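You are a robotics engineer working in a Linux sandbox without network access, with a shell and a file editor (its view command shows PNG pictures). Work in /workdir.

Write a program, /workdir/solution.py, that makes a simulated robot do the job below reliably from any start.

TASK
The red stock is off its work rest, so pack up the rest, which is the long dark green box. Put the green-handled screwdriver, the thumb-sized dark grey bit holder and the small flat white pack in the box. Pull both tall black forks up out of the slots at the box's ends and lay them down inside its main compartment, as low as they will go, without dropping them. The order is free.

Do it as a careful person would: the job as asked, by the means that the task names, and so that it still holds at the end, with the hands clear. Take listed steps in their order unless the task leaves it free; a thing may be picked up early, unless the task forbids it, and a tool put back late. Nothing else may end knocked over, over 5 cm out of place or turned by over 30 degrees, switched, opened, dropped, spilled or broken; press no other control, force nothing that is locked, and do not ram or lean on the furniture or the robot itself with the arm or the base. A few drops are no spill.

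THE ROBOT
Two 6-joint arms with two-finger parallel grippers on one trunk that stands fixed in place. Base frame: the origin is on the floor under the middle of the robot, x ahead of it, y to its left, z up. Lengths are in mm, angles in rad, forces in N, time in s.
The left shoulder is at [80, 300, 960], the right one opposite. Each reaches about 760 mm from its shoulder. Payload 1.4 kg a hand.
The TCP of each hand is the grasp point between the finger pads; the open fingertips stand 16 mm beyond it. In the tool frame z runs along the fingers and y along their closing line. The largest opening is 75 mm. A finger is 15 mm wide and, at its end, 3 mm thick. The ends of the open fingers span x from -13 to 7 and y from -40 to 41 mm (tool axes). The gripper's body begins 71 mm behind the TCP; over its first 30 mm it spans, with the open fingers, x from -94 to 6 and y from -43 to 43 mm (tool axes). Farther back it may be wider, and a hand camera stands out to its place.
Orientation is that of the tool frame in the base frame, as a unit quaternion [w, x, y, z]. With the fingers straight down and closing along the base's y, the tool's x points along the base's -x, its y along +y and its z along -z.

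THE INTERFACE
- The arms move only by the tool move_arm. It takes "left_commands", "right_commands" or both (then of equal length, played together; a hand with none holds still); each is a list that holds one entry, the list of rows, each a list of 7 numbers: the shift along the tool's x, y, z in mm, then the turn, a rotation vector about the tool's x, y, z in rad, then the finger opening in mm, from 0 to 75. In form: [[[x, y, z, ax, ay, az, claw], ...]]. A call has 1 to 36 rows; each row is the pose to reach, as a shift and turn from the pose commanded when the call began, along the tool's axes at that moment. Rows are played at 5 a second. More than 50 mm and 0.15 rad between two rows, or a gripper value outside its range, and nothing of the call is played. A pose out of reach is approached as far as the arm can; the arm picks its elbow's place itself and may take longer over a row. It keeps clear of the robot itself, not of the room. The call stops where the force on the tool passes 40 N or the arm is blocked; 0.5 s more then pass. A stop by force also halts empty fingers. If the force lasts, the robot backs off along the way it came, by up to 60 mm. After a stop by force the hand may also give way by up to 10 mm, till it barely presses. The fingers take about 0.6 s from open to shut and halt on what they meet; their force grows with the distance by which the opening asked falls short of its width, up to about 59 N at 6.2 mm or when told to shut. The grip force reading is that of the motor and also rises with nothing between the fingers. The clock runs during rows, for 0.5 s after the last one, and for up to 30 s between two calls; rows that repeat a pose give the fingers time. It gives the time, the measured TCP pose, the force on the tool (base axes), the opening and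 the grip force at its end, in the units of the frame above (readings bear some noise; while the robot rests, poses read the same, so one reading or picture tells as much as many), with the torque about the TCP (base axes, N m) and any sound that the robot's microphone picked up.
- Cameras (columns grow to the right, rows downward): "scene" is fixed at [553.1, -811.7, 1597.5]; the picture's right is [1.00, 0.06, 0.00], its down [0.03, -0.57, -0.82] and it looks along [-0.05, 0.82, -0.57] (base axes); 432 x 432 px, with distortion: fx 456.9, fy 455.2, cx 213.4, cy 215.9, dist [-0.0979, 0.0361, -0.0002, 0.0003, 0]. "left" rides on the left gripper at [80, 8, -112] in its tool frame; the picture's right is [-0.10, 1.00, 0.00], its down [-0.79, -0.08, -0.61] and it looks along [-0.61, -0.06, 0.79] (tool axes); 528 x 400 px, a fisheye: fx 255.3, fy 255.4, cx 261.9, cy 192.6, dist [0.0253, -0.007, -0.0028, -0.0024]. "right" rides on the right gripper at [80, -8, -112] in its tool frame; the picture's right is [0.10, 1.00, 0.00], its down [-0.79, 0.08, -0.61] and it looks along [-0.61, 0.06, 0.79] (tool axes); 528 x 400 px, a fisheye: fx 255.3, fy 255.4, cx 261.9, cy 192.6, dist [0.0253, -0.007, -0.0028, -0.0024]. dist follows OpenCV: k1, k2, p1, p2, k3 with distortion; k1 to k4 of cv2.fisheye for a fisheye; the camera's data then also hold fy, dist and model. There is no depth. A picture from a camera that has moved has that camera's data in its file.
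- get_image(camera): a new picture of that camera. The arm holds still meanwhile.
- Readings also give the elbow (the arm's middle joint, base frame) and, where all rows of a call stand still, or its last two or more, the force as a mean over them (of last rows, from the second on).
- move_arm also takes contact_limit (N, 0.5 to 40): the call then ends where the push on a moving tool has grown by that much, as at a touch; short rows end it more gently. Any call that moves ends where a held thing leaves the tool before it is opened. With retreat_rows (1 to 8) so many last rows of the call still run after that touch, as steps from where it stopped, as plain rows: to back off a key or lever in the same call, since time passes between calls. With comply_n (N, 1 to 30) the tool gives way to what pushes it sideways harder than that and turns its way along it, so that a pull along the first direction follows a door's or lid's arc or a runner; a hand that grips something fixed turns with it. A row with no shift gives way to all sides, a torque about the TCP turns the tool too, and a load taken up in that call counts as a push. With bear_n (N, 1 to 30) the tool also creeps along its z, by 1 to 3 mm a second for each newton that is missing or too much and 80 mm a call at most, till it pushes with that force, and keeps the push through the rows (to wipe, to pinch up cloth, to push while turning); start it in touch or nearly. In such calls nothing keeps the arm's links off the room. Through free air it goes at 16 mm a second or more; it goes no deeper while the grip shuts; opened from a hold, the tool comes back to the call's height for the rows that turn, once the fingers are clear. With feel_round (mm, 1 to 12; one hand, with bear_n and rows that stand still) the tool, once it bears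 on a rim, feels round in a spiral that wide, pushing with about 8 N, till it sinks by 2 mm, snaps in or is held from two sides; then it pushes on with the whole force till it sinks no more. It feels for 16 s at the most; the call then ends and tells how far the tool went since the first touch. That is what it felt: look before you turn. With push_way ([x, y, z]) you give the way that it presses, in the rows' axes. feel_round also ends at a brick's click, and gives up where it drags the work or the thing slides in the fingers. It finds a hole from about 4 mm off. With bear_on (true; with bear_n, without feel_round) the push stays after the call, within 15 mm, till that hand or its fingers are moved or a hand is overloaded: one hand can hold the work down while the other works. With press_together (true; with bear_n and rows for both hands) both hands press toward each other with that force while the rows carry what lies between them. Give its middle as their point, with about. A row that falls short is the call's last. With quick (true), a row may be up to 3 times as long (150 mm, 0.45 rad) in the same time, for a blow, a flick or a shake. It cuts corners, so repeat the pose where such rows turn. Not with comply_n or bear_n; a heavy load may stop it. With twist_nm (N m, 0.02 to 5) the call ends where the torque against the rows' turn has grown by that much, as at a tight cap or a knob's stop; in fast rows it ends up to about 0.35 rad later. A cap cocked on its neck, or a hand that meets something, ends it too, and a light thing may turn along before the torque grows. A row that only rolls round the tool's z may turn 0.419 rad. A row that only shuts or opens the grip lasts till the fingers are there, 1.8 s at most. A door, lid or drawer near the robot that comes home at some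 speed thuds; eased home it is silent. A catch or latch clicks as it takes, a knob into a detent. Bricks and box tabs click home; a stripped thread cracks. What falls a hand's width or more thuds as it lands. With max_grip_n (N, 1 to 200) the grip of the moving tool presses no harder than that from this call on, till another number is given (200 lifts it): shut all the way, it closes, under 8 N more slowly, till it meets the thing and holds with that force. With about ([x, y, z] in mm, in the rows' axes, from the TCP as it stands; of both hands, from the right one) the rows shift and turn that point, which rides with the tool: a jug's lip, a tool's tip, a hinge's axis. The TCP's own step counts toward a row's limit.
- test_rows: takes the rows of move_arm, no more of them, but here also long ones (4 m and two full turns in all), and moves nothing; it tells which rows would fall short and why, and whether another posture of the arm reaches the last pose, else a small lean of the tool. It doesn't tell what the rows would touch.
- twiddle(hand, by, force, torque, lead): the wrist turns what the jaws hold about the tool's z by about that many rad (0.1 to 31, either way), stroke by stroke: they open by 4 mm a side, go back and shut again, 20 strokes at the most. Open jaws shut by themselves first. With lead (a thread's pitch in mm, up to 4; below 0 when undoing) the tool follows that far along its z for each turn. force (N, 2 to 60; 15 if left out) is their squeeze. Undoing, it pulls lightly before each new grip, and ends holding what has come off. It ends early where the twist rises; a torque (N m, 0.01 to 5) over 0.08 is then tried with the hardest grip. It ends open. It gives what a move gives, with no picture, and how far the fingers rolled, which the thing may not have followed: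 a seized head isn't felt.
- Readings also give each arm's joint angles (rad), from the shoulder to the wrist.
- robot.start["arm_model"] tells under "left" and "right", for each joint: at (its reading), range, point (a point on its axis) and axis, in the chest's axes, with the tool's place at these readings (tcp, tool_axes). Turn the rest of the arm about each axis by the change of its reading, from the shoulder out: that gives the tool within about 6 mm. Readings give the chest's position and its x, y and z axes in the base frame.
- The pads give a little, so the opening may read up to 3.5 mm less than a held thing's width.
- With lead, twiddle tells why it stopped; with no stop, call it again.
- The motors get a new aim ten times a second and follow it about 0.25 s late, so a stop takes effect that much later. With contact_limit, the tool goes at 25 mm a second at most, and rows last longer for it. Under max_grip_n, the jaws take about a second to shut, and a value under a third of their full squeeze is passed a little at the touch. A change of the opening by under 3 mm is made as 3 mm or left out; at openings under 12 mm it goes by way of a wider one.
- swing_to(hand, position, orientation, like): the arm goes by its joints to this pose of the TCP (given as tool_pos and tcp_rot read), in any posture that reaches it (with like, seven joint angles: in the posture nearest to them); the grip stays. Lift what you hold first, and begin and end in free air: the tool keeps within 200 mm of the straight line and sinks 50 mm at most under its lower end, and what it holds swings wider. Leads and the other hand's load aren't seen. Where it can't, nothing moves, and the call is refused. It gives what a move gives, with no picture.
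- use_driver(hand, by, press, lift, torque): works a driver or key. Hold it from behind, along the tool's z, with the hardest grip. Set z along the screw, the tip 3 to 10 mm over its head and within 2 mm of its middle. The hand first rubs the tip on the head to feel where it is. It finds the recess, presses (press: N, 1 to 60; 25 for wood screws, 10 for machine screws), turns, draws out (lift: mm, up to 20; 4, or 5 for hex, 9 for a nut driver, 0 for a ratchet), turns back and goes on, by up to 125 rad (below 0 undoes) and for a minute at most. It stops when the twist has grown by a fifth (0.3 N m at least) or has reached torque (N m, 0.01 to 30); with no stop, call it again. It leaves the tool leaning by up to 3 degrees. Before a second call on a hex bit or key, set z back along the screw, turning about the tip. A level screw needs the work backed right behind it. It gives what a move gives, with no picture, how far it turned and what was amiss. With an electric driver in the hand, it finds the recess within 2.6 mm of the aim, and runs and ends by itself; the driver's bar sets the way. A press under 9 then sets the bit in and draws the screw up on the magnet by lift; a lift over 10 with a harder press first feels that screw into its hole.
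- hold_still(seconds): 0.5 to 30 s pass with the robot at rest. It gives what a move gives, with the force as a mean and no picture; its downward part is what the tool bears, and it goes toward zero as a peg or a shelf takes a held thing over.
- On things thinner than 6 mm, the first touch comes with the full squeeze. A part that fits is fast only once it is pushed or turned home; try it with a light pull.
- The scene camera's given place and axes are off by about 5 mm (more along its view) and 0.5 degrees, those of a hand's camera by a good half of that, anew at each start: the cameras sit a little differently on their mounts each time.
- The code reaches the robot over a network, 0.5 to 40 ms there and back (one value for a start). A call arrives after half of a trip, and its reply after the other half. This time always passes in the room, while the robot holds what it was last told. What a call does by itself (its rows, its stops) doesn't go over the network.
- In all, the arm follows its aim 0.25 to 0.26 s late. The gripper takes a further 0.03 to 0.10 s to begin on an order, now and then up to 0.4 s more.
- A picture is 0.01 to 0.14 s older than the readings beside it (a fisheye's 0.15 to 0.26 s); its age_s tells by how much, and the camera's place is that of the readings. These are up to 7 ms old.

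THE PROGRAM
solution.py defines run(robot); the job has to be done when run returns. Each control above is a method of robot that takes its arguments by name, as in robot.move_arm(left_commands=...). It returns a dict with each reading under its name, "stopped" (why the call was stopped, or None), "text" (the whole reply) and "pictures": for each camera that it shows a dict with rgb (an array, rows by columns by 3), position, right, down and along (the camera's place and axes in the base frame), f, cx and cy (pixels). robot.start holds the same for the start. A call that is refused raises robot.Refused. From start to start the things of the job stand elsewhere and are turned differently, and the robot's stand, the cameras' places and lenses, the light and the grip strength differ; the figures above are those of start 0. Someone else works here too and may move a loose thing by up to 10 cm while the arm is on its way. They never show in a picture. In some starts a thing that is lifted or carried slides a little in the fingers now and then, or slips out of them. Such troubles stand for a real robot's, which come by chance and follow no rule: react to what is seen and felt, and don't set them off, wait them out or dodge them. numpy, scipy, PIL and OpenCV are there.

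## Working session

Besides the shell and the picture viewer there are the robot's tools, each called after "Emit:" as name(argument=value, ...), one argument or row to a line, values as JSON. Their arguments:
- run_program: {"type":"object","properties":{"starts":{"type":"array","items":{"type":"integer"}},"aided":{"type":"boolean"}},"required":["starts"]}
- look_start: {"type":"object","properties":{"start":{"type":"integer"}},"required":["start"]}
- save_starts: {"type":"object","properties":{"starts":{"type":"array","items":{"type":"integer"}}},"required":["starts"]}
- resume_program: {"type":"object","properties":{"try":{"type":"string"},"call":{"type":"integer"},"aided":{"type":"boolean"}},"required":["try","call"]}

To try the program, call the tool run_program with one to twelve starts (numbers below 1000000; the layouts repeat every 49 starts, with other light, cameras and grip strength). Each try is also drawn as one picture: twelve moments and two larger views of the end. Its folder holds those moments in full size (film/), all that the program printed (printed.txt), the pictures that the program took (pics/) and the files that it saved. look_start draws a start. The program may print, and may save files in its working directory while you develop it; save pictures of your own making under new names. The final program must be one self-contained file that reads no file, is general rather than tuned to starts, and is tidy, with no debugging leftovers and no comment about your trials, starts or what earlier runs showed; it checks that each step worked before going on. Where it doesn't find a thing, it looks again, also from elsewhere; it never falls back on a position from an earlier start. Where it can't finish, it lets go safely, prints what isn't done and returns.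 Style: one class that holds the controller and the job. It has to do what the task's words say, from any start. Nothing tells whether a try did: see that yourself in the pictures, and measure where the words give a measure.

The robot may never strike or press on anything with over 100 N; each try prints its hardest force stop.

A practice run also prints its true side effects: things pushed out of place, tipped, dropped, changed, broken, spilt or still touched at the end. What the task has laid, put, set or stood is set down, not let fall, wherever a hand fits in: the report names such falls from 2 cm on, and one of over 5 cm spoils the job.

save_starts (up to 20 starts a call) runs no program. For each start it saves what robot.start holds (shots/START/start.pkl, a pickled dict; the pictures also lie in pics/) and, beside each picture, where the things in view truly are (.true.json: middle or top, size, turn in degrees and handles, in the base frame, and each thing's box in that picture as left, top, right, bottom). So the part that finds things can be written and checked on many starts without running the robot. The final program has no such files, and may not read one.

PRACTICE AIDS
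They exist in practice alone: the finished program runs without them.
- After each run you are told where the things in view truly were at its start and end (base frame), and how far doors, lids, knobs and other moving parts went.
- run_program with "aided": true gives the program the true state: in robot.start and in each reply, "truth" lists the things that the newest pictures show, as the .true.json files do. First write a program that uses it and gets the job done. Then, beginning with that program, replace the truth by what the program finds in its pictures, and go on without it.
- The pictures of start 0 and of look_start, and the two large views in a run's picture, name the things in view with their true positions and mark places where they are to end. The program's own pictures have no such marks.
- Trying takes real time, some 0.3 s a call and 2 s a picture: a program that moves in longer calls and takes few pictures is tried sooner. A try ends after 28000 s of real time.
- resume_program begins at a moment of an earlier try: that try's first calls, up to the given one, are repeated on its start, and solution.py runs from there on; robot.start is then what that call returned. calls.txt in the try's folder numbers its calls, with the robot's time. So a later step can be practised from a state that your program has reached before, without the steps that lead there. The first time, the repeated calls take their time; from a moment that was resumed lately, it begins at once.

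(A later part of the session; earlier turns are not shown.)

View /workdir/runs/020_start128/film.png

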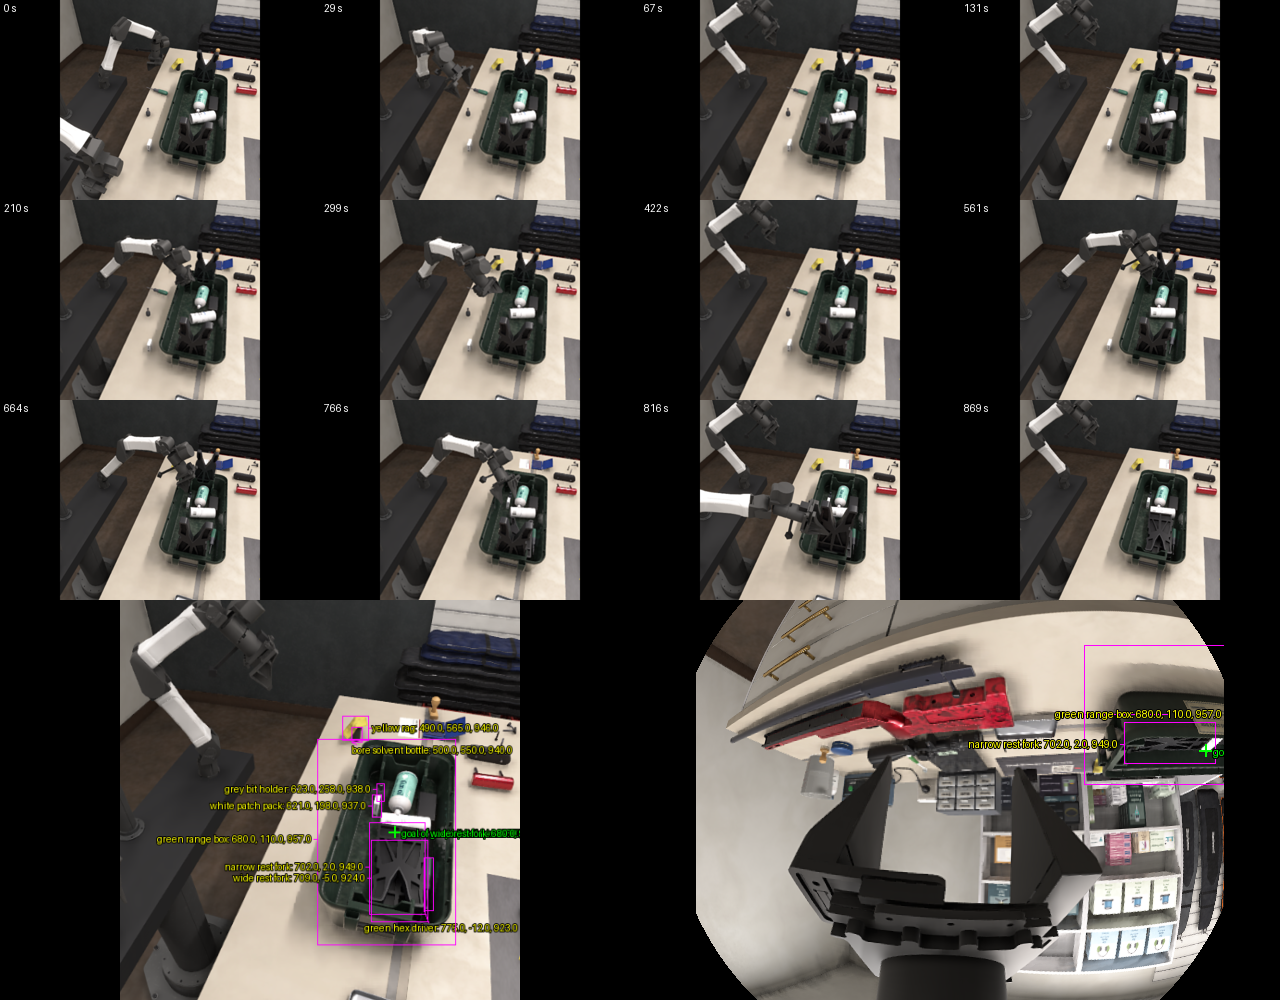

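```bash
cd /workdir && cat build.sh && wc -l src/*.py && cat src/base.py src/model.py
```

```text
#!/bin/bash
# ./build.sh [dev/expN.py]: without an argument builds the final program
cd /workdir
P="src/base.py src/model.py src/edges.py src/ctrl.py src/see.py"
for f in src/hands.py src/cans.py src/forks.py src/items.py src/job.py; do [ -f $f ] && P="$P $f"; done
cat $P > dev/lib.py
if [ -n "$1" ]; then cat dev/lib.py dev/debug.py $1 > solution.py; else cat dev/lib.py src/run.py > solution.py; fi
  153 src/base.py
   97 src/cans.py
  263 src/ctrl.py
  196 src/edges.py
  185 src/forks.py
   44 src/hands.py
  102 src/items.py
   46 src/job.py
  139 src/model.py
    4 src/run.py
  279 src/see.py
 1508 total
import itertools

import cv2
import numpy as np
from scipy import ndimage
from scipy.spatial.transform import Rotation

SIDE = {'left': 1, 'right': -1}
OTHER = {'left': 'right', 'right': 'left'}
JOINTS = [0, 1, 3, 4, 5, 6]
RANGE = np.array([[-2.583, 3.019], [-1.536, 2.059], [0.035, 3.054],
                  [-1.536, 1.536], [0.035, 3.107], [-2.059, 2.059]])
UPPER, FORE, BEND = 264.0, np.hypot(245, 60), np.arctan2(60, 245)
DEG = np.pi / 180
BENCH = 900.0


def shift(x=0.0, y=0.0, z=0.0):
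    """Translations as 4 x 4 matrices; like all helpers here it takes arrays too."""
    p = np.stack(np.broadcast_arrays(x, y, z), -1)
    T = np.tile(np.eye(4), p.shape[:-1] + (1, 1))
    T[..., :3, 3] = p
    return T


def turn(axis, angle):
    i, j = {'x': (1, 2), 'y': (2, 0), 'z': (0, 1)}[axis]
    T = np.tile(np.eye(4), np.shape(angle) + (1, 1))
    T[..., i, i] = T[..., j, j] = np.cos(angle)
    T[..., j, i], T[..., i, j] = np.sin(angle), -np.sin(angle)
    return T


def from_twist(v):
    """A pose from a shift and a rotation vector."""
    v = np.asarray(v, float)
    T = shift(v[..., 0], v[..., 1], v[..., 2])
    T[..., :3, :3] = Rotation.from_rotvec(v[..., 3:].reshape(-1, 3)).as_matrix().reshape(T[..., :3, :3].shape)
    return T


def to_twist(T):
    spin = Rotation.from_matrix(T[..., :3, :3].reshape(-1, 3, 3)).as_rotvec()
    return np.concatenate([T[..., :3, 3], spin.reshape(T[..., :3, 3].shape)], -1)


def apply(T, points):
    return np.asarray(points) @ np.swapaxes(T[..., :3, :3], -1, -2) + T[..., None, :3, 3]


def dot(a, b):
    return np.einsum('...i,...i', a, b)


def norm(v):
    return np.sqrt(dot(v, v))


def unit(v):
    return v / np.maximum(norm(v), 1e-9)[..., None]


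inv = np.linalg.inv
DOWN = turn('y', np.pi)


def links(side, q):
    """Frames of upper arm, forearm, wrist and tool for the six joint angles."""
    q = np.moveaxis(np.asarray(q, float), -1, 0)
    upper = shift(60, 300 * side, 960) @ turn('z', -side * q[0]) @ shift(20) @ turn('y', q[1])
    fore = upper @ shift(z=UPPER) @ turn('y', q[2] - np.pi / 2)
    wrist = fore @ shift(245, 0, 60) @ turn('y', q[3] - np.pi / 2)
    tool = wrist @ shift(z=-74) @ turn('x', side * (q[4] - np.pi / 2)) @ turn('z', side * q[5])
    return upper, fore, wrist, tool @ DOWN @ shift(44, 0, 166.3)


def fk(side, q):
    return links(side, q)[-1]


def ik(side, T):
    """Joint angles for tool poses; where the arm is too short, the elbow comes out overstretched."""
    W = shift(-60, -300 * side, -960) @ T @ shift(-44, 0, -166.3) @ DOWN
    yaw = np.arctan2(W[..., 1, 3], W[..., 0, 3])
    W = turn('z', -yaw) @ W
    swing = np.arcsin(np.clip(-W[..., 1, 2], -1, 1))
    pitch = np.arctan2(W[..., 0, 2], W[..., 2, 2])
    roll = np.arctan2(W[..., 1, 0], W[..., 1, 1])
    r, z = W[..., 0, 3] - 20 + 74 * np.sin(pitch), W[..., 2, 3] + 74 * np.cos(pitch)
    c = (r * r + z * z - UPPER ** 2 - FORE ** 2) / (2 * UPPER * FORE)
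    elbow = np.arccos(np.clip(c, -1, 1)) - np.sqrt(np.maximum(c - 1, 0))
    lean = np.arctan2(r, z) - np.arctan2(FORE * np.sin(elbow), UPPER + FORE * np.cos(elbow))
    nod = (pitch - lean - elbow - BEND + 2 * np.pi) % (2 * np.pi) - np.pi
    return np.stack([-side * yaw, lean, elbow + BEND, nod, np.pi / 2 + side * swing, side * roll], -1)


def project(picture, points):
    """Pixels of points given in the camera's frame."""
    k = picture['dist']
    x, y, z = np.moveaxis(points, -1, 0)
    if picture['model'] == 'fisheye':
        r = np.maximum(np.hypot(x, y), 1e-9)
        a = np.arctan2(r, z)
        gain = a * np.polyval([k[3], k[2], k[1], k[0], 1], a * a) / r
    else:
        z = np.maximum(z, 1e-3)
        gain = np.polyval([k[1], k[0], 1], np.minimum((x * x + y * y) / z ** 2, 2)) / z
    return np.stack([picture['f'] * gain * x + picture['cx'], picture['fy'] * gain * y + picture['cy']], -1)


def unproject(picture, pixels):
    """Unit rays of pixels in the camera's frame."""
    k = picture['dist']
    xy = (np.asarray(pixels, float) - [picture['cx'], picture['cy']]) / [picture['f'], picture['fy']]
    d = a = np.maximum(norm(xy)[..., None], 1e-9)
    fisheye = picture['model'] == 'fisheye'
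    for _ in range(8):
        a = d / np.polyval([k[3], k[2], k[1], k[0], 1] if fisheye else [k[1], k[0], 1], a * a)
    a = a if fisheye else np.arctan(a)
    return np.concatenate([xy / d * np.sin(a), np.cos(a)], -1)


def between(A, B, count):
    """Poses on the straight way from A to B, both included."""
    t = np.linspace(0, 1, count).reshape((-1,) + (1,) * (np.broadcast(A, B).ndim - 1))
    return A @ from_twist(t * to_twist(inv(A) @ B))


def search(score, low, high, size=240, rounds=14):
    """The parameters within bounds that score best, and their score. In each slice of the first parameter's range
    a swarm starts from the best of many random tries, and learns from round to round where to go and how to spread."""
    rng = np.random.default_rng(0)
    low, span = np.array(low, float), np.subtract(high, low)
    count, swarms = len(low), max(size // 40, 1)
    weights = np.log((size // swarms // 4 + 0.5) / np.arange(1, size // swarms // 4 + 1))
    weights /= weights.sum()
    tried = rng.random((4 * size, count))
    tried[:, 0] = np.linspace(0, 1, len(tried))
    scores = score(low + span * tried)
    middles = tried[[part[scores[part].argmax()] for part in np.array_split(np.arange(len(tried)), swarms)]]
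    best = scores.max(), tried[scores.argmax()]
    spreads = np.eye(count) * (0.3 * len(tried) ** (-1 / np.count_nonzero(span))) ** 2
    for _ in range(rounds):
        steps = rng.normal(size=(swarms, size // swarms, count)) @ np.swapaxes(np.linalg.cholesky(spreads), -1, -2)
        tried = np.clip(middles[:, None] + steps, 0, 1)
        scores = score(low + span * tried.reshape(-1, count))
        if scores.max() > best[0]:
            best = scores.max(), tried.reshape(-1, count)[scores.argmax()]
        ranks = np.argsort(-scores.reshape(swarms, -1))[:, :len(weights), None]
        steps = np.take_along_axis(tried, ranks, 1) - middles[:, None]
        middles = middles + weights @ steps
        spreads = 0.7 * spreads + 0.3 * (np.swapaxes(steps, 1, 2) * weights) @ steps + 1e-9 * np.eye(count)
    return low + span * best[1], best[0]


def along(corners, step=10.0, closed=True):
    """Points at even steps along a polygon or polyline."""
    c = np.asarray(corners, float)
    ends = zip(c, np.roll(c, -1, 0) if closed else c[1:])
    return np.concatenate([np.linspace(a, b, int(norm(b - a) / step) + 1, endpoint=False)
                           for a, b in ends] + [c[-1:]] * (not closed))


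def rounded(x, y, half_x, half_y, radius):
    """Signed distance from a rectangle with round corners."""
    a, b = abs(x) - half_x + radius, abs(y) - half_y + radius
    return np.hypot(np.maximum(a, 0), np.maximum(b, 0)) + np.minimum(np.maximum(a, b), 0) - radius


def block_distance(T, half, points):
    x, y, z = (abs(points @ T[:3, k] - T[:3, 3] @ T[:3, k]) - half[k] for k in range(3))
    outside = np.sqrt(np.maximum(x, 0) ** 2 + np.maximum(y, 0) ** 2 + np.maximum(z, 0) ** 2)
    return outside + np.minimum(np.maximum(np.maximum(x, y), z), 0)


# The hand in the tool frame. A finger's y is counted from its pad.
FINGER = np.concatenate([
    along([(7, 0, 16), (-13, 0, 16), (-95, 0, -64), (7, 0, -64)], 14),
    along([(7, 3, 16), (-13, 3, 16), (-95, 26, -64), (7, 26, -64)], 10),
    along([(-8, 3, 16), (-40, 26, -64)], 12, False)])
PALM = np.concatenate([along([(7, 43, z), (-94, 43, z), (-94, -43, z), (7, -43, z)], 18) for z in (-71, -101)])
BALLS = [(3, x, 0, -114, 13) for x in range(0, 70, 16)] + [(3, 85, 0, -117, 21)]
BALLS += [(3, -44, 0, z, 33) for z in (-120, -145, -170)]
BALLS += [(2, 0, 0, 0, 46), (2, 0, 0, -45, 44), (2, 45, 0, -74, 40), (2, 75, 0, -74, 40)]
BALLS += [(1, x, 0, 60, 40) for x in range(20, 220, 40)] + [(0, 0, 0, z, 45) for z in range(60, 290, 50)]
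BALLS = np.array(BALLS, float)


def hand_parts(opening):
    """Points of the palm and of the two fingers."""
    half = np.multiply.outer(opening, [0, 0.5, 0])[..., None, :]
    return [PALM + 0 * half, FINGER + half, (FINGER + half) * [1, -1, 1]]


# The box about the middle of its base: x across, y along it.
FLOOR, LEDGE, RIM = 12.0, 98.0, 115.0


def box_height(x, y):
    inner = rounded(x, y, 98, 258, 22)
    height = np.interp(inner, [0, 18, 27, 27.1], [FLOOR, LEDGE, LEDGE, RIM])
    holder = (abs(x + 5) < 65) & ((y < -240) | (y > 233))
    ribs = (abs(abs(x + 5) - 61) < 4) & ((y < -226) | (y > 195))
    height = np.where(holder | ribs, np.maximum(height, 103), height)
    handles = (abs(x) < 62) & (abs(y) < 310)
    return np.where(rounded(x, y, 133, 292, 50) < 0, height, RIM * handles)


# Half outlines of the forks: across, and up from the foot.
FORK_THICK, FORK_MIDDLE, FORK_WEIGHT, PULL = 25.0, 100.0, 1.3, 80.0
FORKS = {
    'wide fork': [(54, 0), (56, 55), (55, 150), (46, 170), (52, 185), (55, 218), (36, 218), (23, 171), (0, 131)],
    'narrow fork': [(54, 0), (56, 55), (52, 112), (47, 116), (47, 140), (39, 146), (39, 158), (51, 169), (47, 195),
                    (52, 225), (50, 231), (25, 231), (17, 172), (0, 135)]}


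def edge_grasp(up, out, dip):
    """The tool's pose in a fork's frame when it reaches in over the near edge and holds the fork by its faces."""
    return shift(-out, 0, up) @ turn('y', dip - np.pi / 2) @ DOWN


def tilted(pose, way, angle):
    """A lying fork's pose with its near edge raised about its far edge."""
    return pose @ shift(55, way * FORK_THICK / 2) @ turn('z', way * angle) @ shift(-55, -way * FORK_THICK / 2)


# The cans that are kept in the box: radius along their length.
CANS = {'degreaser': [(-62, 26), (62, 26)],
        'oil can': [(-69, 30.5), (46, 30.5), (58, 25), (65, 12), (71, 10), (72, 7), (87, 7)]}
CAN_SHIFT = 38.0  # the farthest that a can is moved
FORK_ROOM = 0.0  # the floor has to be free up to here, along the box, for a fork to lie flat

# The small things about their middles.
SCREWDRIVER = [(-40, 8), (-36, 11.5), (-15, 12.5), (12, 11), (30, 7.5), (40, 9), (48, 7), (50, 2.5), (102, 2.5)]
BIT_HOLDER = [(-20, 9), (-17, 9.8), (6, 9.8), (11, 7.5), (12, 4.8), (32, 4.8)]
PACK = np.array([18.0, 7.0, 25.0])
# Where each may be held along its length.
ITEMS = {'screwdriver': (-22, 10), 'bit holder': (-8, 5), 'pack': (-17, 17)}
# Where they may go, across and along the box, best first. What stands fits beside the near wall; what lies
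# goes toward the far wall, out of the forks' way.
STANDING_ROOM = [((-85, -45), (30, 190)), ((-85, -55), (-210, 30))]
LYING_ROOM = [((20, 80), (-160, -60)), ((-85, 60), (-200, 190))]
# The strip of bench between the robot and the box.
STRIP = np.stack(np.meshgrid(np.arange(-320, -60, 3.0), np.arange(-420, 330, 3.0), indexing='ij'), -1)

CELL = 2.5
GRID = np.stack(np.meshgrid(np.arange(-200, 200, CELL), np.arange(-370, 370, CELL), indexing='ij'), -1)
BOX_HEIGHTS = box_height(*np.moveaxis(GRID, -1, 0))
LEVELS = CELL * np.arange(76)
UNDER_RIM = (abs(GRID[..., :1]) > 106 + 0.2 * LEVELS) & (LEVELS < 90)


def distance_field(heights, undersides=0 * BOX_HEIGHTS):
    hollow = (LEVELS >= BOX_HEIGHTS[..., None]) & (LEVELS < undersides[..., None])
    solid = (LEVELS < heights[..., None]) & ~hollow & ~UNDER_RIM
    steps = ndimage.distance_transform_edt(~solid) - ndimage.distance_transform_edt(solid) + solid - 0.5
    return (CELL * steps).astype(np.float32)


def field_distance(field, points):
    cell = (points - [*GRID[0, 0], 0]) / CELL
    inside = np.clip(cell, 0, np.array(field.shape) - 1)
    d = ndimage.map_coordinates(field, np.moveaxis(inside, -1, 0), order=1)
    return np.hypot(np.maximum(d, 0), CELL * norm(cell - inside)) + np.minimum(d, 0)


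def cells(points):
    """Where points of the box frame lie on the grid."""
    index = np.clip(np.round((points[..., :2] - GRID[0, 0]) / CELL), 0, np.array(GRID.shape[:2]) - 1)
    return tuple(np.moveaxis(index.astype(int), -1, 0))


def height_map(things):
    """The heights in and round the box with things lying in it, and those of the things' undersides."""
    heights, undersides = BOX_HEIGHTS.copy(), BOX_HEIGHTS + 200
    for name, pose in things.items():
        points = apply(pose, SHAPES[name]['dense'])
        np.maximum.at(heights, cells(points), points[:, 2])
        np.minimum.at(undersides, cells(points), points[:, 2])
    return heights, undersides


PARKED = np.array([-25, -25, 85, 80, 90, 0]) * DEG
SLOTS = {'wide fork': shift(-2, 253, 50), 'narrow fork': shift(-2, -260, 50)}
PULLS = {'wide fork': 'left', 'narrow fork': 'right'}
POSTURES = np.array([[8, 2, 91, 78, 90, 0], [7, -12, 97, 60, 84, 77], [44, 25, 48, 70, 115, 7],
                     [28, -12, 97, 60, 96, -77], [-29, -10, 94, 48, 38, -17]]) * DEG


def fitness(clear, slack):
    """Zero for a pose with room to spare and joints well within their range, far below for one that is ruled out."""
    return 2 * np.minimum(clear - 9, 0) + 12 * np.minimum(clear - 4, 0) + np.minimum(slack - 5, 0) + 6 * np.minimum(slack - 1, 0)
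```

```bash
cd /workdir && cat src/ctrl.py src/hands.py src/cans.py
```

```text
# Likely errors: of the joint readings and of a camera on its mount, and the joints' play from move to move.
ERROR = np.r_[np.array([1.5, 1.5, 1.5, 3, 3, 4]) * DEG, 2.5, 2.5, 3.5, 0.005, 0.005, 0.005]
CAMERAS = {'left': ERROR, 'right': ERROR, 'scene': 2 * ERROR}
PLAY = np.array([0.15, 0.1, 0.1, 0.15, 0.15, 0.15]) * DEG
FRICTION = np.array([0.15, 0.45, 0.28, 0.25, 0.22, 0.27]) * DEG
GRAZE = 7.5  # bench and floor count as this much lower, since a fingertip may graze them
STIFFNESS = np.array([80, 80, 80, 10, 10, 10]) * 1000.0


def sag(q):
    """How far the shoulder gives beyond its reading under the arm's weight."""
    reach = UPPER * np.sin(q[..., 1]) + FORE * np.sin(q[..., 1] + q[..., 2] - BEND)
    return (reach[..., None] - 300) * [0, 0.0015 * DEG, 0, 0, 0, 0]


class Trouble(Exception):
    """A step did not work."""


class Packer:
    """Calibrates the arms on what the hands see, then packs the rest."""

    def __init__(self, robot):
        self.robot, self.state = robot, robot.start
        self.error = {camera: np.zeros(12) for camera in CAMERAS}
        self.lag = {hand: np.zeros(6) for hand in SIDE}  # how far friction makes each joint trail its command
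        self.lead = {hand: np.zeros(6) for hand in SIDE}  # how far each is commanded ahead to bear the load
        self.opening = {hand: 75.0 for hand in SIDE}
        self.held = {}  # by hand: the name of what it holds and the tool's pose in that thing's frame
        self.box = self.site = np.eye(4)  # where the box is, and where it was at first
        self.standing = dict(SLOTS)  # the forks still in their slots, in the box frame
        self.blocks = {}  # other obstacles by name: pose and half sizes
        self.lying = {}  # the small things that were seen on the bench
        self.packed = {}  # the things that lie in the box, in its frame
        self.kept = {}  # where the cans lay in it at first
        self.sweeps = -1
        self.map_box()

    def note(self, *a): pass
    def peek(self, *a): pass
    def where(self, *a): pass

    # Moving

    def call(self, name, **arguments):
        reply = getattr(self.robot, name)(**arguments)
        if 'time' in reply:
            self.state = reply
        return reply

    def reading(self, hand):
        return np.array(self.state[hand + '_joint angles'])[JOINTS]

    def joints(self, hand):
        q = self.reading(hand)
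        return q + sag(q) + self.error[hand][:6]

    def pose(self, hand):
        return fk(SIDE[hand], self.joints(hand))

    def width(self, hand):
        return self.state[hand + '_grip_width']

    def load(self, hand):
        """Points of the held thing in the tool frame."""
        if hand not in self.held:
            return np.zeros((0, 3))
        name, grasp = self.held[hand]
        return apply(inv(grasp), SHAPES[name]['outer'])

    def droop(self, hand, q):
        """How far the joints give under the weight of a held fork."""
        name, grasp = self.held.get(hand, (None, None))
        if name not in FORKS:
            return 0 * q
        middle = apply(inv(grasp), [[0, 0, FORK_MIDDLE]])
        up, down = (apply(fk(SIDE[hand], q[:, None] + step * np.eye(6)), middle)[..., 0, 2] for step in (0.005, -0.005))
        return FORK_WEIGHT * 100 * (up - down) / STIFFNESS

    def play(self, hand, path, opening=None, pace=30.0):
        """Follows true tool poses at `pace` mm a row, easing in and out. Tells whether it ran to the end."""
        side = SIDE[hand]
        path = np.concatenate([self.pose(hand)[None], path])
        steps = to_twist(inv(path[:-1]) @ path[1:])
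        lengths = np.maximum(norm(steps[:, :3]), 300 * norm(steps[:, 3:]))
        marks = np.r_[0, np.cumsum(lengths + 1e-6)]
        count = int(np.ceil(1.4 * marks[-1] / pace))
        t = np.minimum(np.arange(count + 2) / count, 1)
        t -= 0.3 * np.sin(2 * np.pi * t) / (2 * np.pi)
        at = np.minimum(np.interp(t * marks[-1], marks, np.arange(len(marks))), len(steps) - 1e-9)
        q = ik(side, path[at.astype(int)] @ from_twist(steps[at.astype(int)] * (at % 1)[:, None]))
        if self.slack(hand, q).min() < min(self.slack(hand, q[0]), 0) - 8:
            raise Trouble(f'the {hand} arm does not reach that far')
        leads = self.droop(hand, q)
        leads += (1 - t[:, None]) * (self.lead[hand] - leads[0])
        q = q - sag(q) - self.error[hand][:6]
        lags = [self.lag[hand]]
        for step in np.diff(q, axis=0):
            lags.append(np.clip(lags[-1] + step, -FRICTION, FRICTION))
        poses = fk(side, q + lags + leads)
        openings = self.opening[hand] + t * (0 if opening is None else opening - self.opening[hand])
        for part in np.array_split(np.arange(1, len(t)), (len(t) + 34) // 36):
            rows = np.c_[to_twist(inv(poses[part[0] - 1]) @ poses[part]), openings[part].clip(0, 75)]
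            reply = self.call('move_arm', **{hand + '_commands': [rows.tolist()]})
            last = part[-1]
            self.lag[hand] = np.clip(q[last] + lags[last] - self.reading(hand), -FRICTION, FRICTION)
            self.lead[hand], self.opening[hand] = leads[last], openings[last]
            if reply['stopped'] or 'out of reach' in reply['text']:
                self.call('hold_still', seconds=1.0)
                return False
        return True

    def miss(self, hand, target):
        """How far the tool is from a pose; a degree counts as a millimetre."""
        return norm(to_twist(inv(self.pose(hand)) @ target) / [1, 1, 1, DEG, DEG, DEG])

    def follow(self, hand, path, opening=None, pace=8.0, give_up=14.0):
        """Goes through poses one by one, each from where the soft joints have got to, unless it is held back."""
        openings = np.linspace(self.opening[hand], self.opening[hand] if opening is None else opening, len(path) + 1)
        for T, opening in zip(path, openings[1:]):
            self.play(hand, T[None], opening, pace)
            self.check_hold(hand)
            if self.miss(hand, T) > give_up:
                return False
        return True

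    def settle(self, hand, target, within=2.5):
        for _ in range(3):
            if self.miss(hand, target) > within:
                self.play(hand, between(self.pose(hand), target, 4)[2:3], pace=8)
        return self.miss(hand, target)

    def grip(self, hand, opening, **limits):
        self.opening[hand] = opening
        self.call('move_arm', **{hand + '_commands': [[[0.0] * 6 + [float(opening)]] * 3]}, **limits)
        return self.width(hand)

    def go(self, hand, target, room=20.0, pace=40.0):
        """Goes round all obstacles to a pose in free air."""
        for _ in range(3):
            way = self.route(hand, self.joints(hand), ik(SIDE[hand], target), room)
            if way is None:
                self.withdraw(hand)
                continue
            arrived = self.play(hand, fk(SIDE[hand], way), pace=pace)
            self.check_hold(hand)
            if arrived:
                return
        raise Trouble(f'the {hand} arm does not get through')

    def check_hold(self, hand):
        if hand in self.held and self.width(hand) < 4:
            del self.held[hand]
            raise Trouble('it slipped out of the fingers')

    def park(self, hand):
        if abs(self.joints(hand) - PARKED).max() > 0.2:
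            self.go(hand, fk(SIDE[hand], PARKED))

    # Keeping clear

    def map_box(self, without=None):
        self.ground, undersides = height_map({name: pose for name, pose in self.packed.items() if name != without})
        self.field = distance_field(self.ground - GRAZE * (self.ground == FLOOR), undersides)

    def distance(self, points, skip=()):
        """How far points are from the bench and from all obstacles but those named."""
        d = np.minimum(field_distance(self.field, apply(inv(self.box), points)), points[..., 2] - self.box[2, 3] + GRAZE)
        forks = {name: bounds(name, self.box @ pose) for name, pose in self.standing.items()}
        for name, block in {**forks, **self.blocks}.items():
            if name not in skip:
                d = np.minimum(d, block_distance(*block, points))
        return d

    def balls(self, hand, q):
        """Middles of the balls that cover the arm, the wrist and the camera."""
        frames = np.stack(links(SIDE[hand], q), -3)[..., BALLS[:, 0].astype(int), :, :]
        return apply(frames, BALLS[:, None, 1:4])[..., 0, :]

    def slack(self, hand, q):
        """Degrees that the tightest joint has left; an almost straight elbow counts as its limit."""
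        q = q - self.error[hand][:6]
        left = np.minimum(q - RANGE[:, 0], RANGE[:, 1] - q)
        return np.minimum(left.min(-1), q[..., 2] - BEND - 14 * DEG) / DEG

    def room(self, hand, T, opening, load=None, skip=()):
        """Clearance of the arm, and of its load, at tool poses, and the slack of its joints."""
        q = ik(SIDE[hand], T)
        points = np.concatenate(hand_parts(opening) + ([] if load is None else [load]), -2)
        d = np.concatenate([self.distance(apply(T, points), skip), self.distance(self.balls(hand, q), skip) - BALLS[:, 4]], -1)
        return d.min(-1) + np.minimum(d, 0).sum(-1), self.slack(hand, q)

    def way_out(self, hand, start, opening, least=5):
        """Tool poses from a tight place into free air; each step is chosen for the room that lies ahead."""
        path, load, ahead = [start], self.load(hand), np.array([0.5, 1, 2, 3])[:, None, None]

        def steps(X):
            return np.concatenate([12 * unit(X[..., :3]), X[..., 3:]], -1)

        def score(X):
            clear, slack = self.room(hand, path[-1] @ from_twist(ahead * steps(X)), opening, load, ['strip'])
            up_and_back = unit(X[:, :3]) @ (path[-1][2, :3] - [0, 0, 1])
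            return ((np.minimum(slack - 5, 0) - 10 * np.exp(-clear / 10)).sum(0) + 2 * up_and_back
                    - 10 * norm(X[:, 3:]))

        def free(T):
            lowest = apply(inv(self.box) @ T, np.r_[[[0, 0, 16]], load])[:, 2].min()
            return self.room(hand, T, opening, load)[0] > 22 and (lowest > RIM or len(path) > 10)

        while len(path) <= least or not free(path[-1]):
            if len(path) > 25:
                raise Trouble(f'there is no free way for the {hand} hand')
            limit = np.repeat([1, 0.06], 3)
            path.append(path[-1] @ from_twist(steps(search(score, -limit, limit, 48, 7)[0])))

    def route(self, hand, start, goal, room):
        """Joint angles along a short way that keeps clear of the things and of the robot itself, or None."""
        others = self.balls(OTHER[hand], self.joints(OTHER[hand]))
        own, load = BALLS[:, 0] < 2, self.load(hand)
        opening = self.width(hand)

        def clearance(q):
            T, balls = fk(SIDE[hand], q), self.balls(hand, q)
            outer = np.concatenate([apply(T, np.r_[PALM[::6], [[0, 0, 16]], load[::3]]), balls[:, BALLS[:, 0] == 3]], 1)
            to_own = norm(outer[:, :, None] - balls[:, None, own]) - BALLS[own, 4]
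            to_other = norm(outer[:, :, None] - others) - BALLS[:, 4] - 40
            return np.min([self.room(hand, T, opening, load)[0], to_own.min((1, 2)), to_other.min((1, 2)),
                           outer[..., 0].min(1) - 120], 0)

        def length(a, b):
            return norm((b - a) * [450, 450, 400, 250, 200, 120])

        ends = clearance(np.array([start, goal])) - 2

        def leg(a, b):
            return np.linspace(a, b, int(length(a, b) / 12) + 2)[1:]

        def free(q):
            need = np.minimum(room, np.minimum(ends[0] + 0.15 * length(q, start), ends[1] + 0.15 * length(q, goal)))
            return all((clearance(q[k]) >= need[k]).all() for k in (slice(None, None, 5), slice(None)))

        if free(leg(start, goal)):
            return leg(start, goal)
        rng = np.random.default_rng(0)
        vias = start + rng.uniform(-0.2, 1.2, (1500, 1)) * (goal - start)
        vias += rng.random((1500, 1)) * rng.normal([0, -0.5, 0, 0, 0, 0], [0.4, 0.4, 0.5, 0.5, 0.3, 0.5], (1500, 6))
        vias = vias[self.slack(hand, vias) > 4]
        vias = vias[clearance(vias) > room]
        trees = [[start]], [[goal]]  # chains of vias that can be reached from either end
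        for via in vias[np.argsort(length(start, vias) + length(vias, goal))]:
            for tree in trees:
                for chain in (tree[0], min(tree, key=lambda chain: length(chain[-1], via))):
                    if free(leg(chain[-1], via)):
                        tree.append(chain + [via])
                        break
            out, back = (tree[-1] for tree in trees)
            if out[-1] is back[-1]:
                chain = out + back[-2::-1]
                return np.concatenate([leg(a, b) for a, b in zip(chain, chain[1:])])
        return None

    # Taking and putting

    def holder(self, name):
        return next((hand for hand, (thing, _) in self.held.items() if thing == name), None)

    def approach(self, hand, target, opening):
        """Goes to where the way into a tight place begins, and gives that way."""
        way = self.way_out(hand, target, opening)[::-1]
        self.go(hand, way[0])
        return way

    def withdraw(self, hand, least=4):
        self.follow(hand, self.way_out(hand, self.pose(hand), self.width(hand), least)[1:], give_up=40)

    def take(self, hand, name, pose, grasp, opening, locate):
        """Closes a hand on a thing, after a last look at it from close by."""
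        self.grip(hand, opening)
        way = self.approach(hand, pose @ grasp, opening)
        seen = locate([self.look(hand)])
        way = seen @ inv(pose) @ way
        if norm((way[-1] - pose @ grasp)[:3, 3]) > 12:
            raise Trouble('it is no longer where it was')
        if not self.follow(hand, way[1:]) or self.settle(hand, way[-1]) > 7:
            raise Trouble('the hand does not get to it')
        width = self.grip(hand, 0, max_grip_n=200 if name in FORKS else 30)
        if not -6 < width - np.ptp(SHAPES[name]['outer'] @ grasp[:3, 1]) < 3:
            self.grip(hand, opening)
            raise Trouble('the fingers did not close on it')
        self.held[hand] = name, grasp

    def lower(self, hand, target, within):
        """Brings a held thing down into the box, once it is seen that the box is still there."""
        way = self.approach(hand, target, self.width(hand))
        views = [self.look(hand), self.look('scene')]
        self.check_box(views)
        if self.held[hand][0] in FORKS and self.locate_held(hand, views) > 8:
            raise Trouble('it has slid in the fingers')
        self.follow(hand, way[1:])
        miss = self.settle(hand, way[-1])
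        self.check_hold(hand)
        self.note('lowered', miss)
        if miss > within:
            raise Trouble('something is in the way in the box')

    # Making room

    def best_tool(self, poses, score, low, high):
        """The hand that does best, and the tool's pose for it."""
        found = {hand: search(lambda X: score(hand, X), low, high, 240, 30) for hand in SIDE}
        hand = max(found, key=lambda hand: found[hand][1])
        self.note('tool', hand, found[hand][1], found[hand][0])
        if found[hand][1] < -60:
            raise Trouble('no hand gets to it')
        self.park(OTHER[hand])
        return hand, poses(found[hand][0][None])[0]

    def draw_can(self, name, distance):
        """Grips a can and draws it along the floor, base first."""
        pose = self.box @ self.packed[name]
        place = pose @ shift(z=-distance)
        attitude = shift(*-pose[:3, 3]) @ pose

        def grasps(X):
            flip, along, about, lean, depth = X.T
            tool = turn('z', np.arctan2(pose[1, 2], pose[0, 2]) + np.pi * np.floor(flip)) @ turn('x', about) @ turn('y', lean)
            return shift(z=along) @ inv(attitude) @ tool @ DOWN @ shift(3, 0, -depth)

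        def score(hand, X):
            value = fitness(*self.room(hand, np.array([pose, place])[:, None] @ grasps(X), 75.0)).min(0)
            return value - 0.03 * abs(X[:, 1]) - 0.3 * X[:, 4]

        self.map_box(name)
        hand, grasp = self.best_tool(grasps, score, (0, -55, -1, -1, 0), (1.99, 35, 1, 1, 8))
        self.map_box()
        self.take(hand, name, pose, grasp, 75.0, lambda views: self.refind(name, pose, views))
        goal = shift(*(place - pose)[:3, 3]) @ self.pose(hand)
        self.follow(hand, between(self.pose(hand), goal, 6)[1:], give_up=25)
        self.settle(hand, goal)
        self.where('can')
        self.packed[name] = inv(self.box) @ self.pose(hand) @ inv(self.held.pop(hand)[1])
        self.follow(hand, self.pose(hand)[None], self.width(hand) + 4)
        self.grip(hand, 75)
        self.map_box()
        self.withdraw(hand)
        self.look_after(hand, name, (15, 15, 0.2))

    def roll_can(self, name, distance, lever):
        """Pushes a can toward the box's left end with the closed fingertips, `lever` of the way to its near end."""
        pose, (half, radius) = self.packed[name], CANS[name][-1]
        frame = self.box @ shift(*pose[:3, 3]) @ turn('z', np.arctan(pose[1, 2] / pose[0, 2]))

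        def touches(X):
            heading, tilt, roll, along, height = X.T
            T = shift(along, 0, height) @ turn('z', heading) @ turn('y', -tilt) @ DOWN @ turn('z', roll) @ shift(3, 0, -16)
            x, y, z = np.moveaxis(apply(T, np.concatenate(hand_parts(0.0))), -1, 0)
            ahead = np.where((abs(z) < radius) & (abs(x) < half + 8), y + np.sqrt(abs(radius ** 2 - z ** 2)), -radius)
            first = np.arange(len(X)), ahead.argmax(1)
            return shift(y=-ahead[first]) @ T, abs(z[first]) + 0.3 * abs(x[first] + lever * half)

        def score(hand, X):
            T, off = touches(X)
            return fitness(*self.room(hand, frame @ shift(y=[[-10], [distance]]) @ T, 0.0)).min(0) - off

        self.map_box(name)
        hand, touch = self.best_tool(lambda X: touches(X)[0], score, (-2, 0, -2.5, 15 - half, -12), (1.5, 1.2, 2.5, 0, 5))
        self.map_box()
        self.grip(hand, 0)
        stroke = frame @ shift(y=np.r_[-10, np.linspace(0, distance, 7)]) @ touch
        way = self.approach(hand, stroke[0], 0.0)
        seen = self.refind(name, self.box @ pose, [self.look(hand)])
        way, stroke = (shift(*(seen - self.box @ pose)[:3, 3]) @ path for path in (way, stroke))
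        if not self.follow(hand, way[1:]) or self.settle(hand, way[-1]) > 7:
            raise Trouble('the hand does not get to it')
        self.follow(hand, stroke[1:], give_up=20)
        self.where('can')
        self.packed[name] = inv(self.box) @ self.pose(hand) @ inv(frame @ touch) @ self.box @ pose
        self.map_box()
        self.withdraw(hand)
        self.grip(hand, 75)
        self.look_after(hand, name, (15, 30, 0.4))

    def make_room(self):
        """Shifts the cans a little toward the box's left end, so that the forks can lie flat beside them."""
        def left(name):
            return CAN_SHIFT - norm((self.packed[name] - self.kept[name])[:2, 3])

        if len(self.kept) < len(CANS) or self.kept['oil can'][1, 2] > -0.8:
            raise Trouble('the cans do not lie so that they can be shifted')
        if left('oil can') > 8:
            self.draw_can('oil can', left('oil can'))
        for _ in range(5):
            pose, (_, radius) = self.packed['degreaser'], CANS['degreaser'][-1]
            short = FORK_ROOM - apply(pose, SHAPES['degreaser']['dense'])[:, 1].min()
            gap = np.hypot(*apply(inv(pose) @ self.packed['oil can'], SHAPES['oil can']['outer'])[:, :2].T).min() - radius
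            turned = np.arccos(abs(pose[:3, 2] @ self.kept['degreaser'][:3, 2]) - 1e-9)
            self.note('room', short, gap, left('degreaser'), turned / DEG)
            distance = min(short + 2, gap, left('degreaser') + 2, 36)
            if distance < 5:
                return
            self.roll_can('degreaser', distance, 0.65 if turned < 14 * DEG else 0.25)
```

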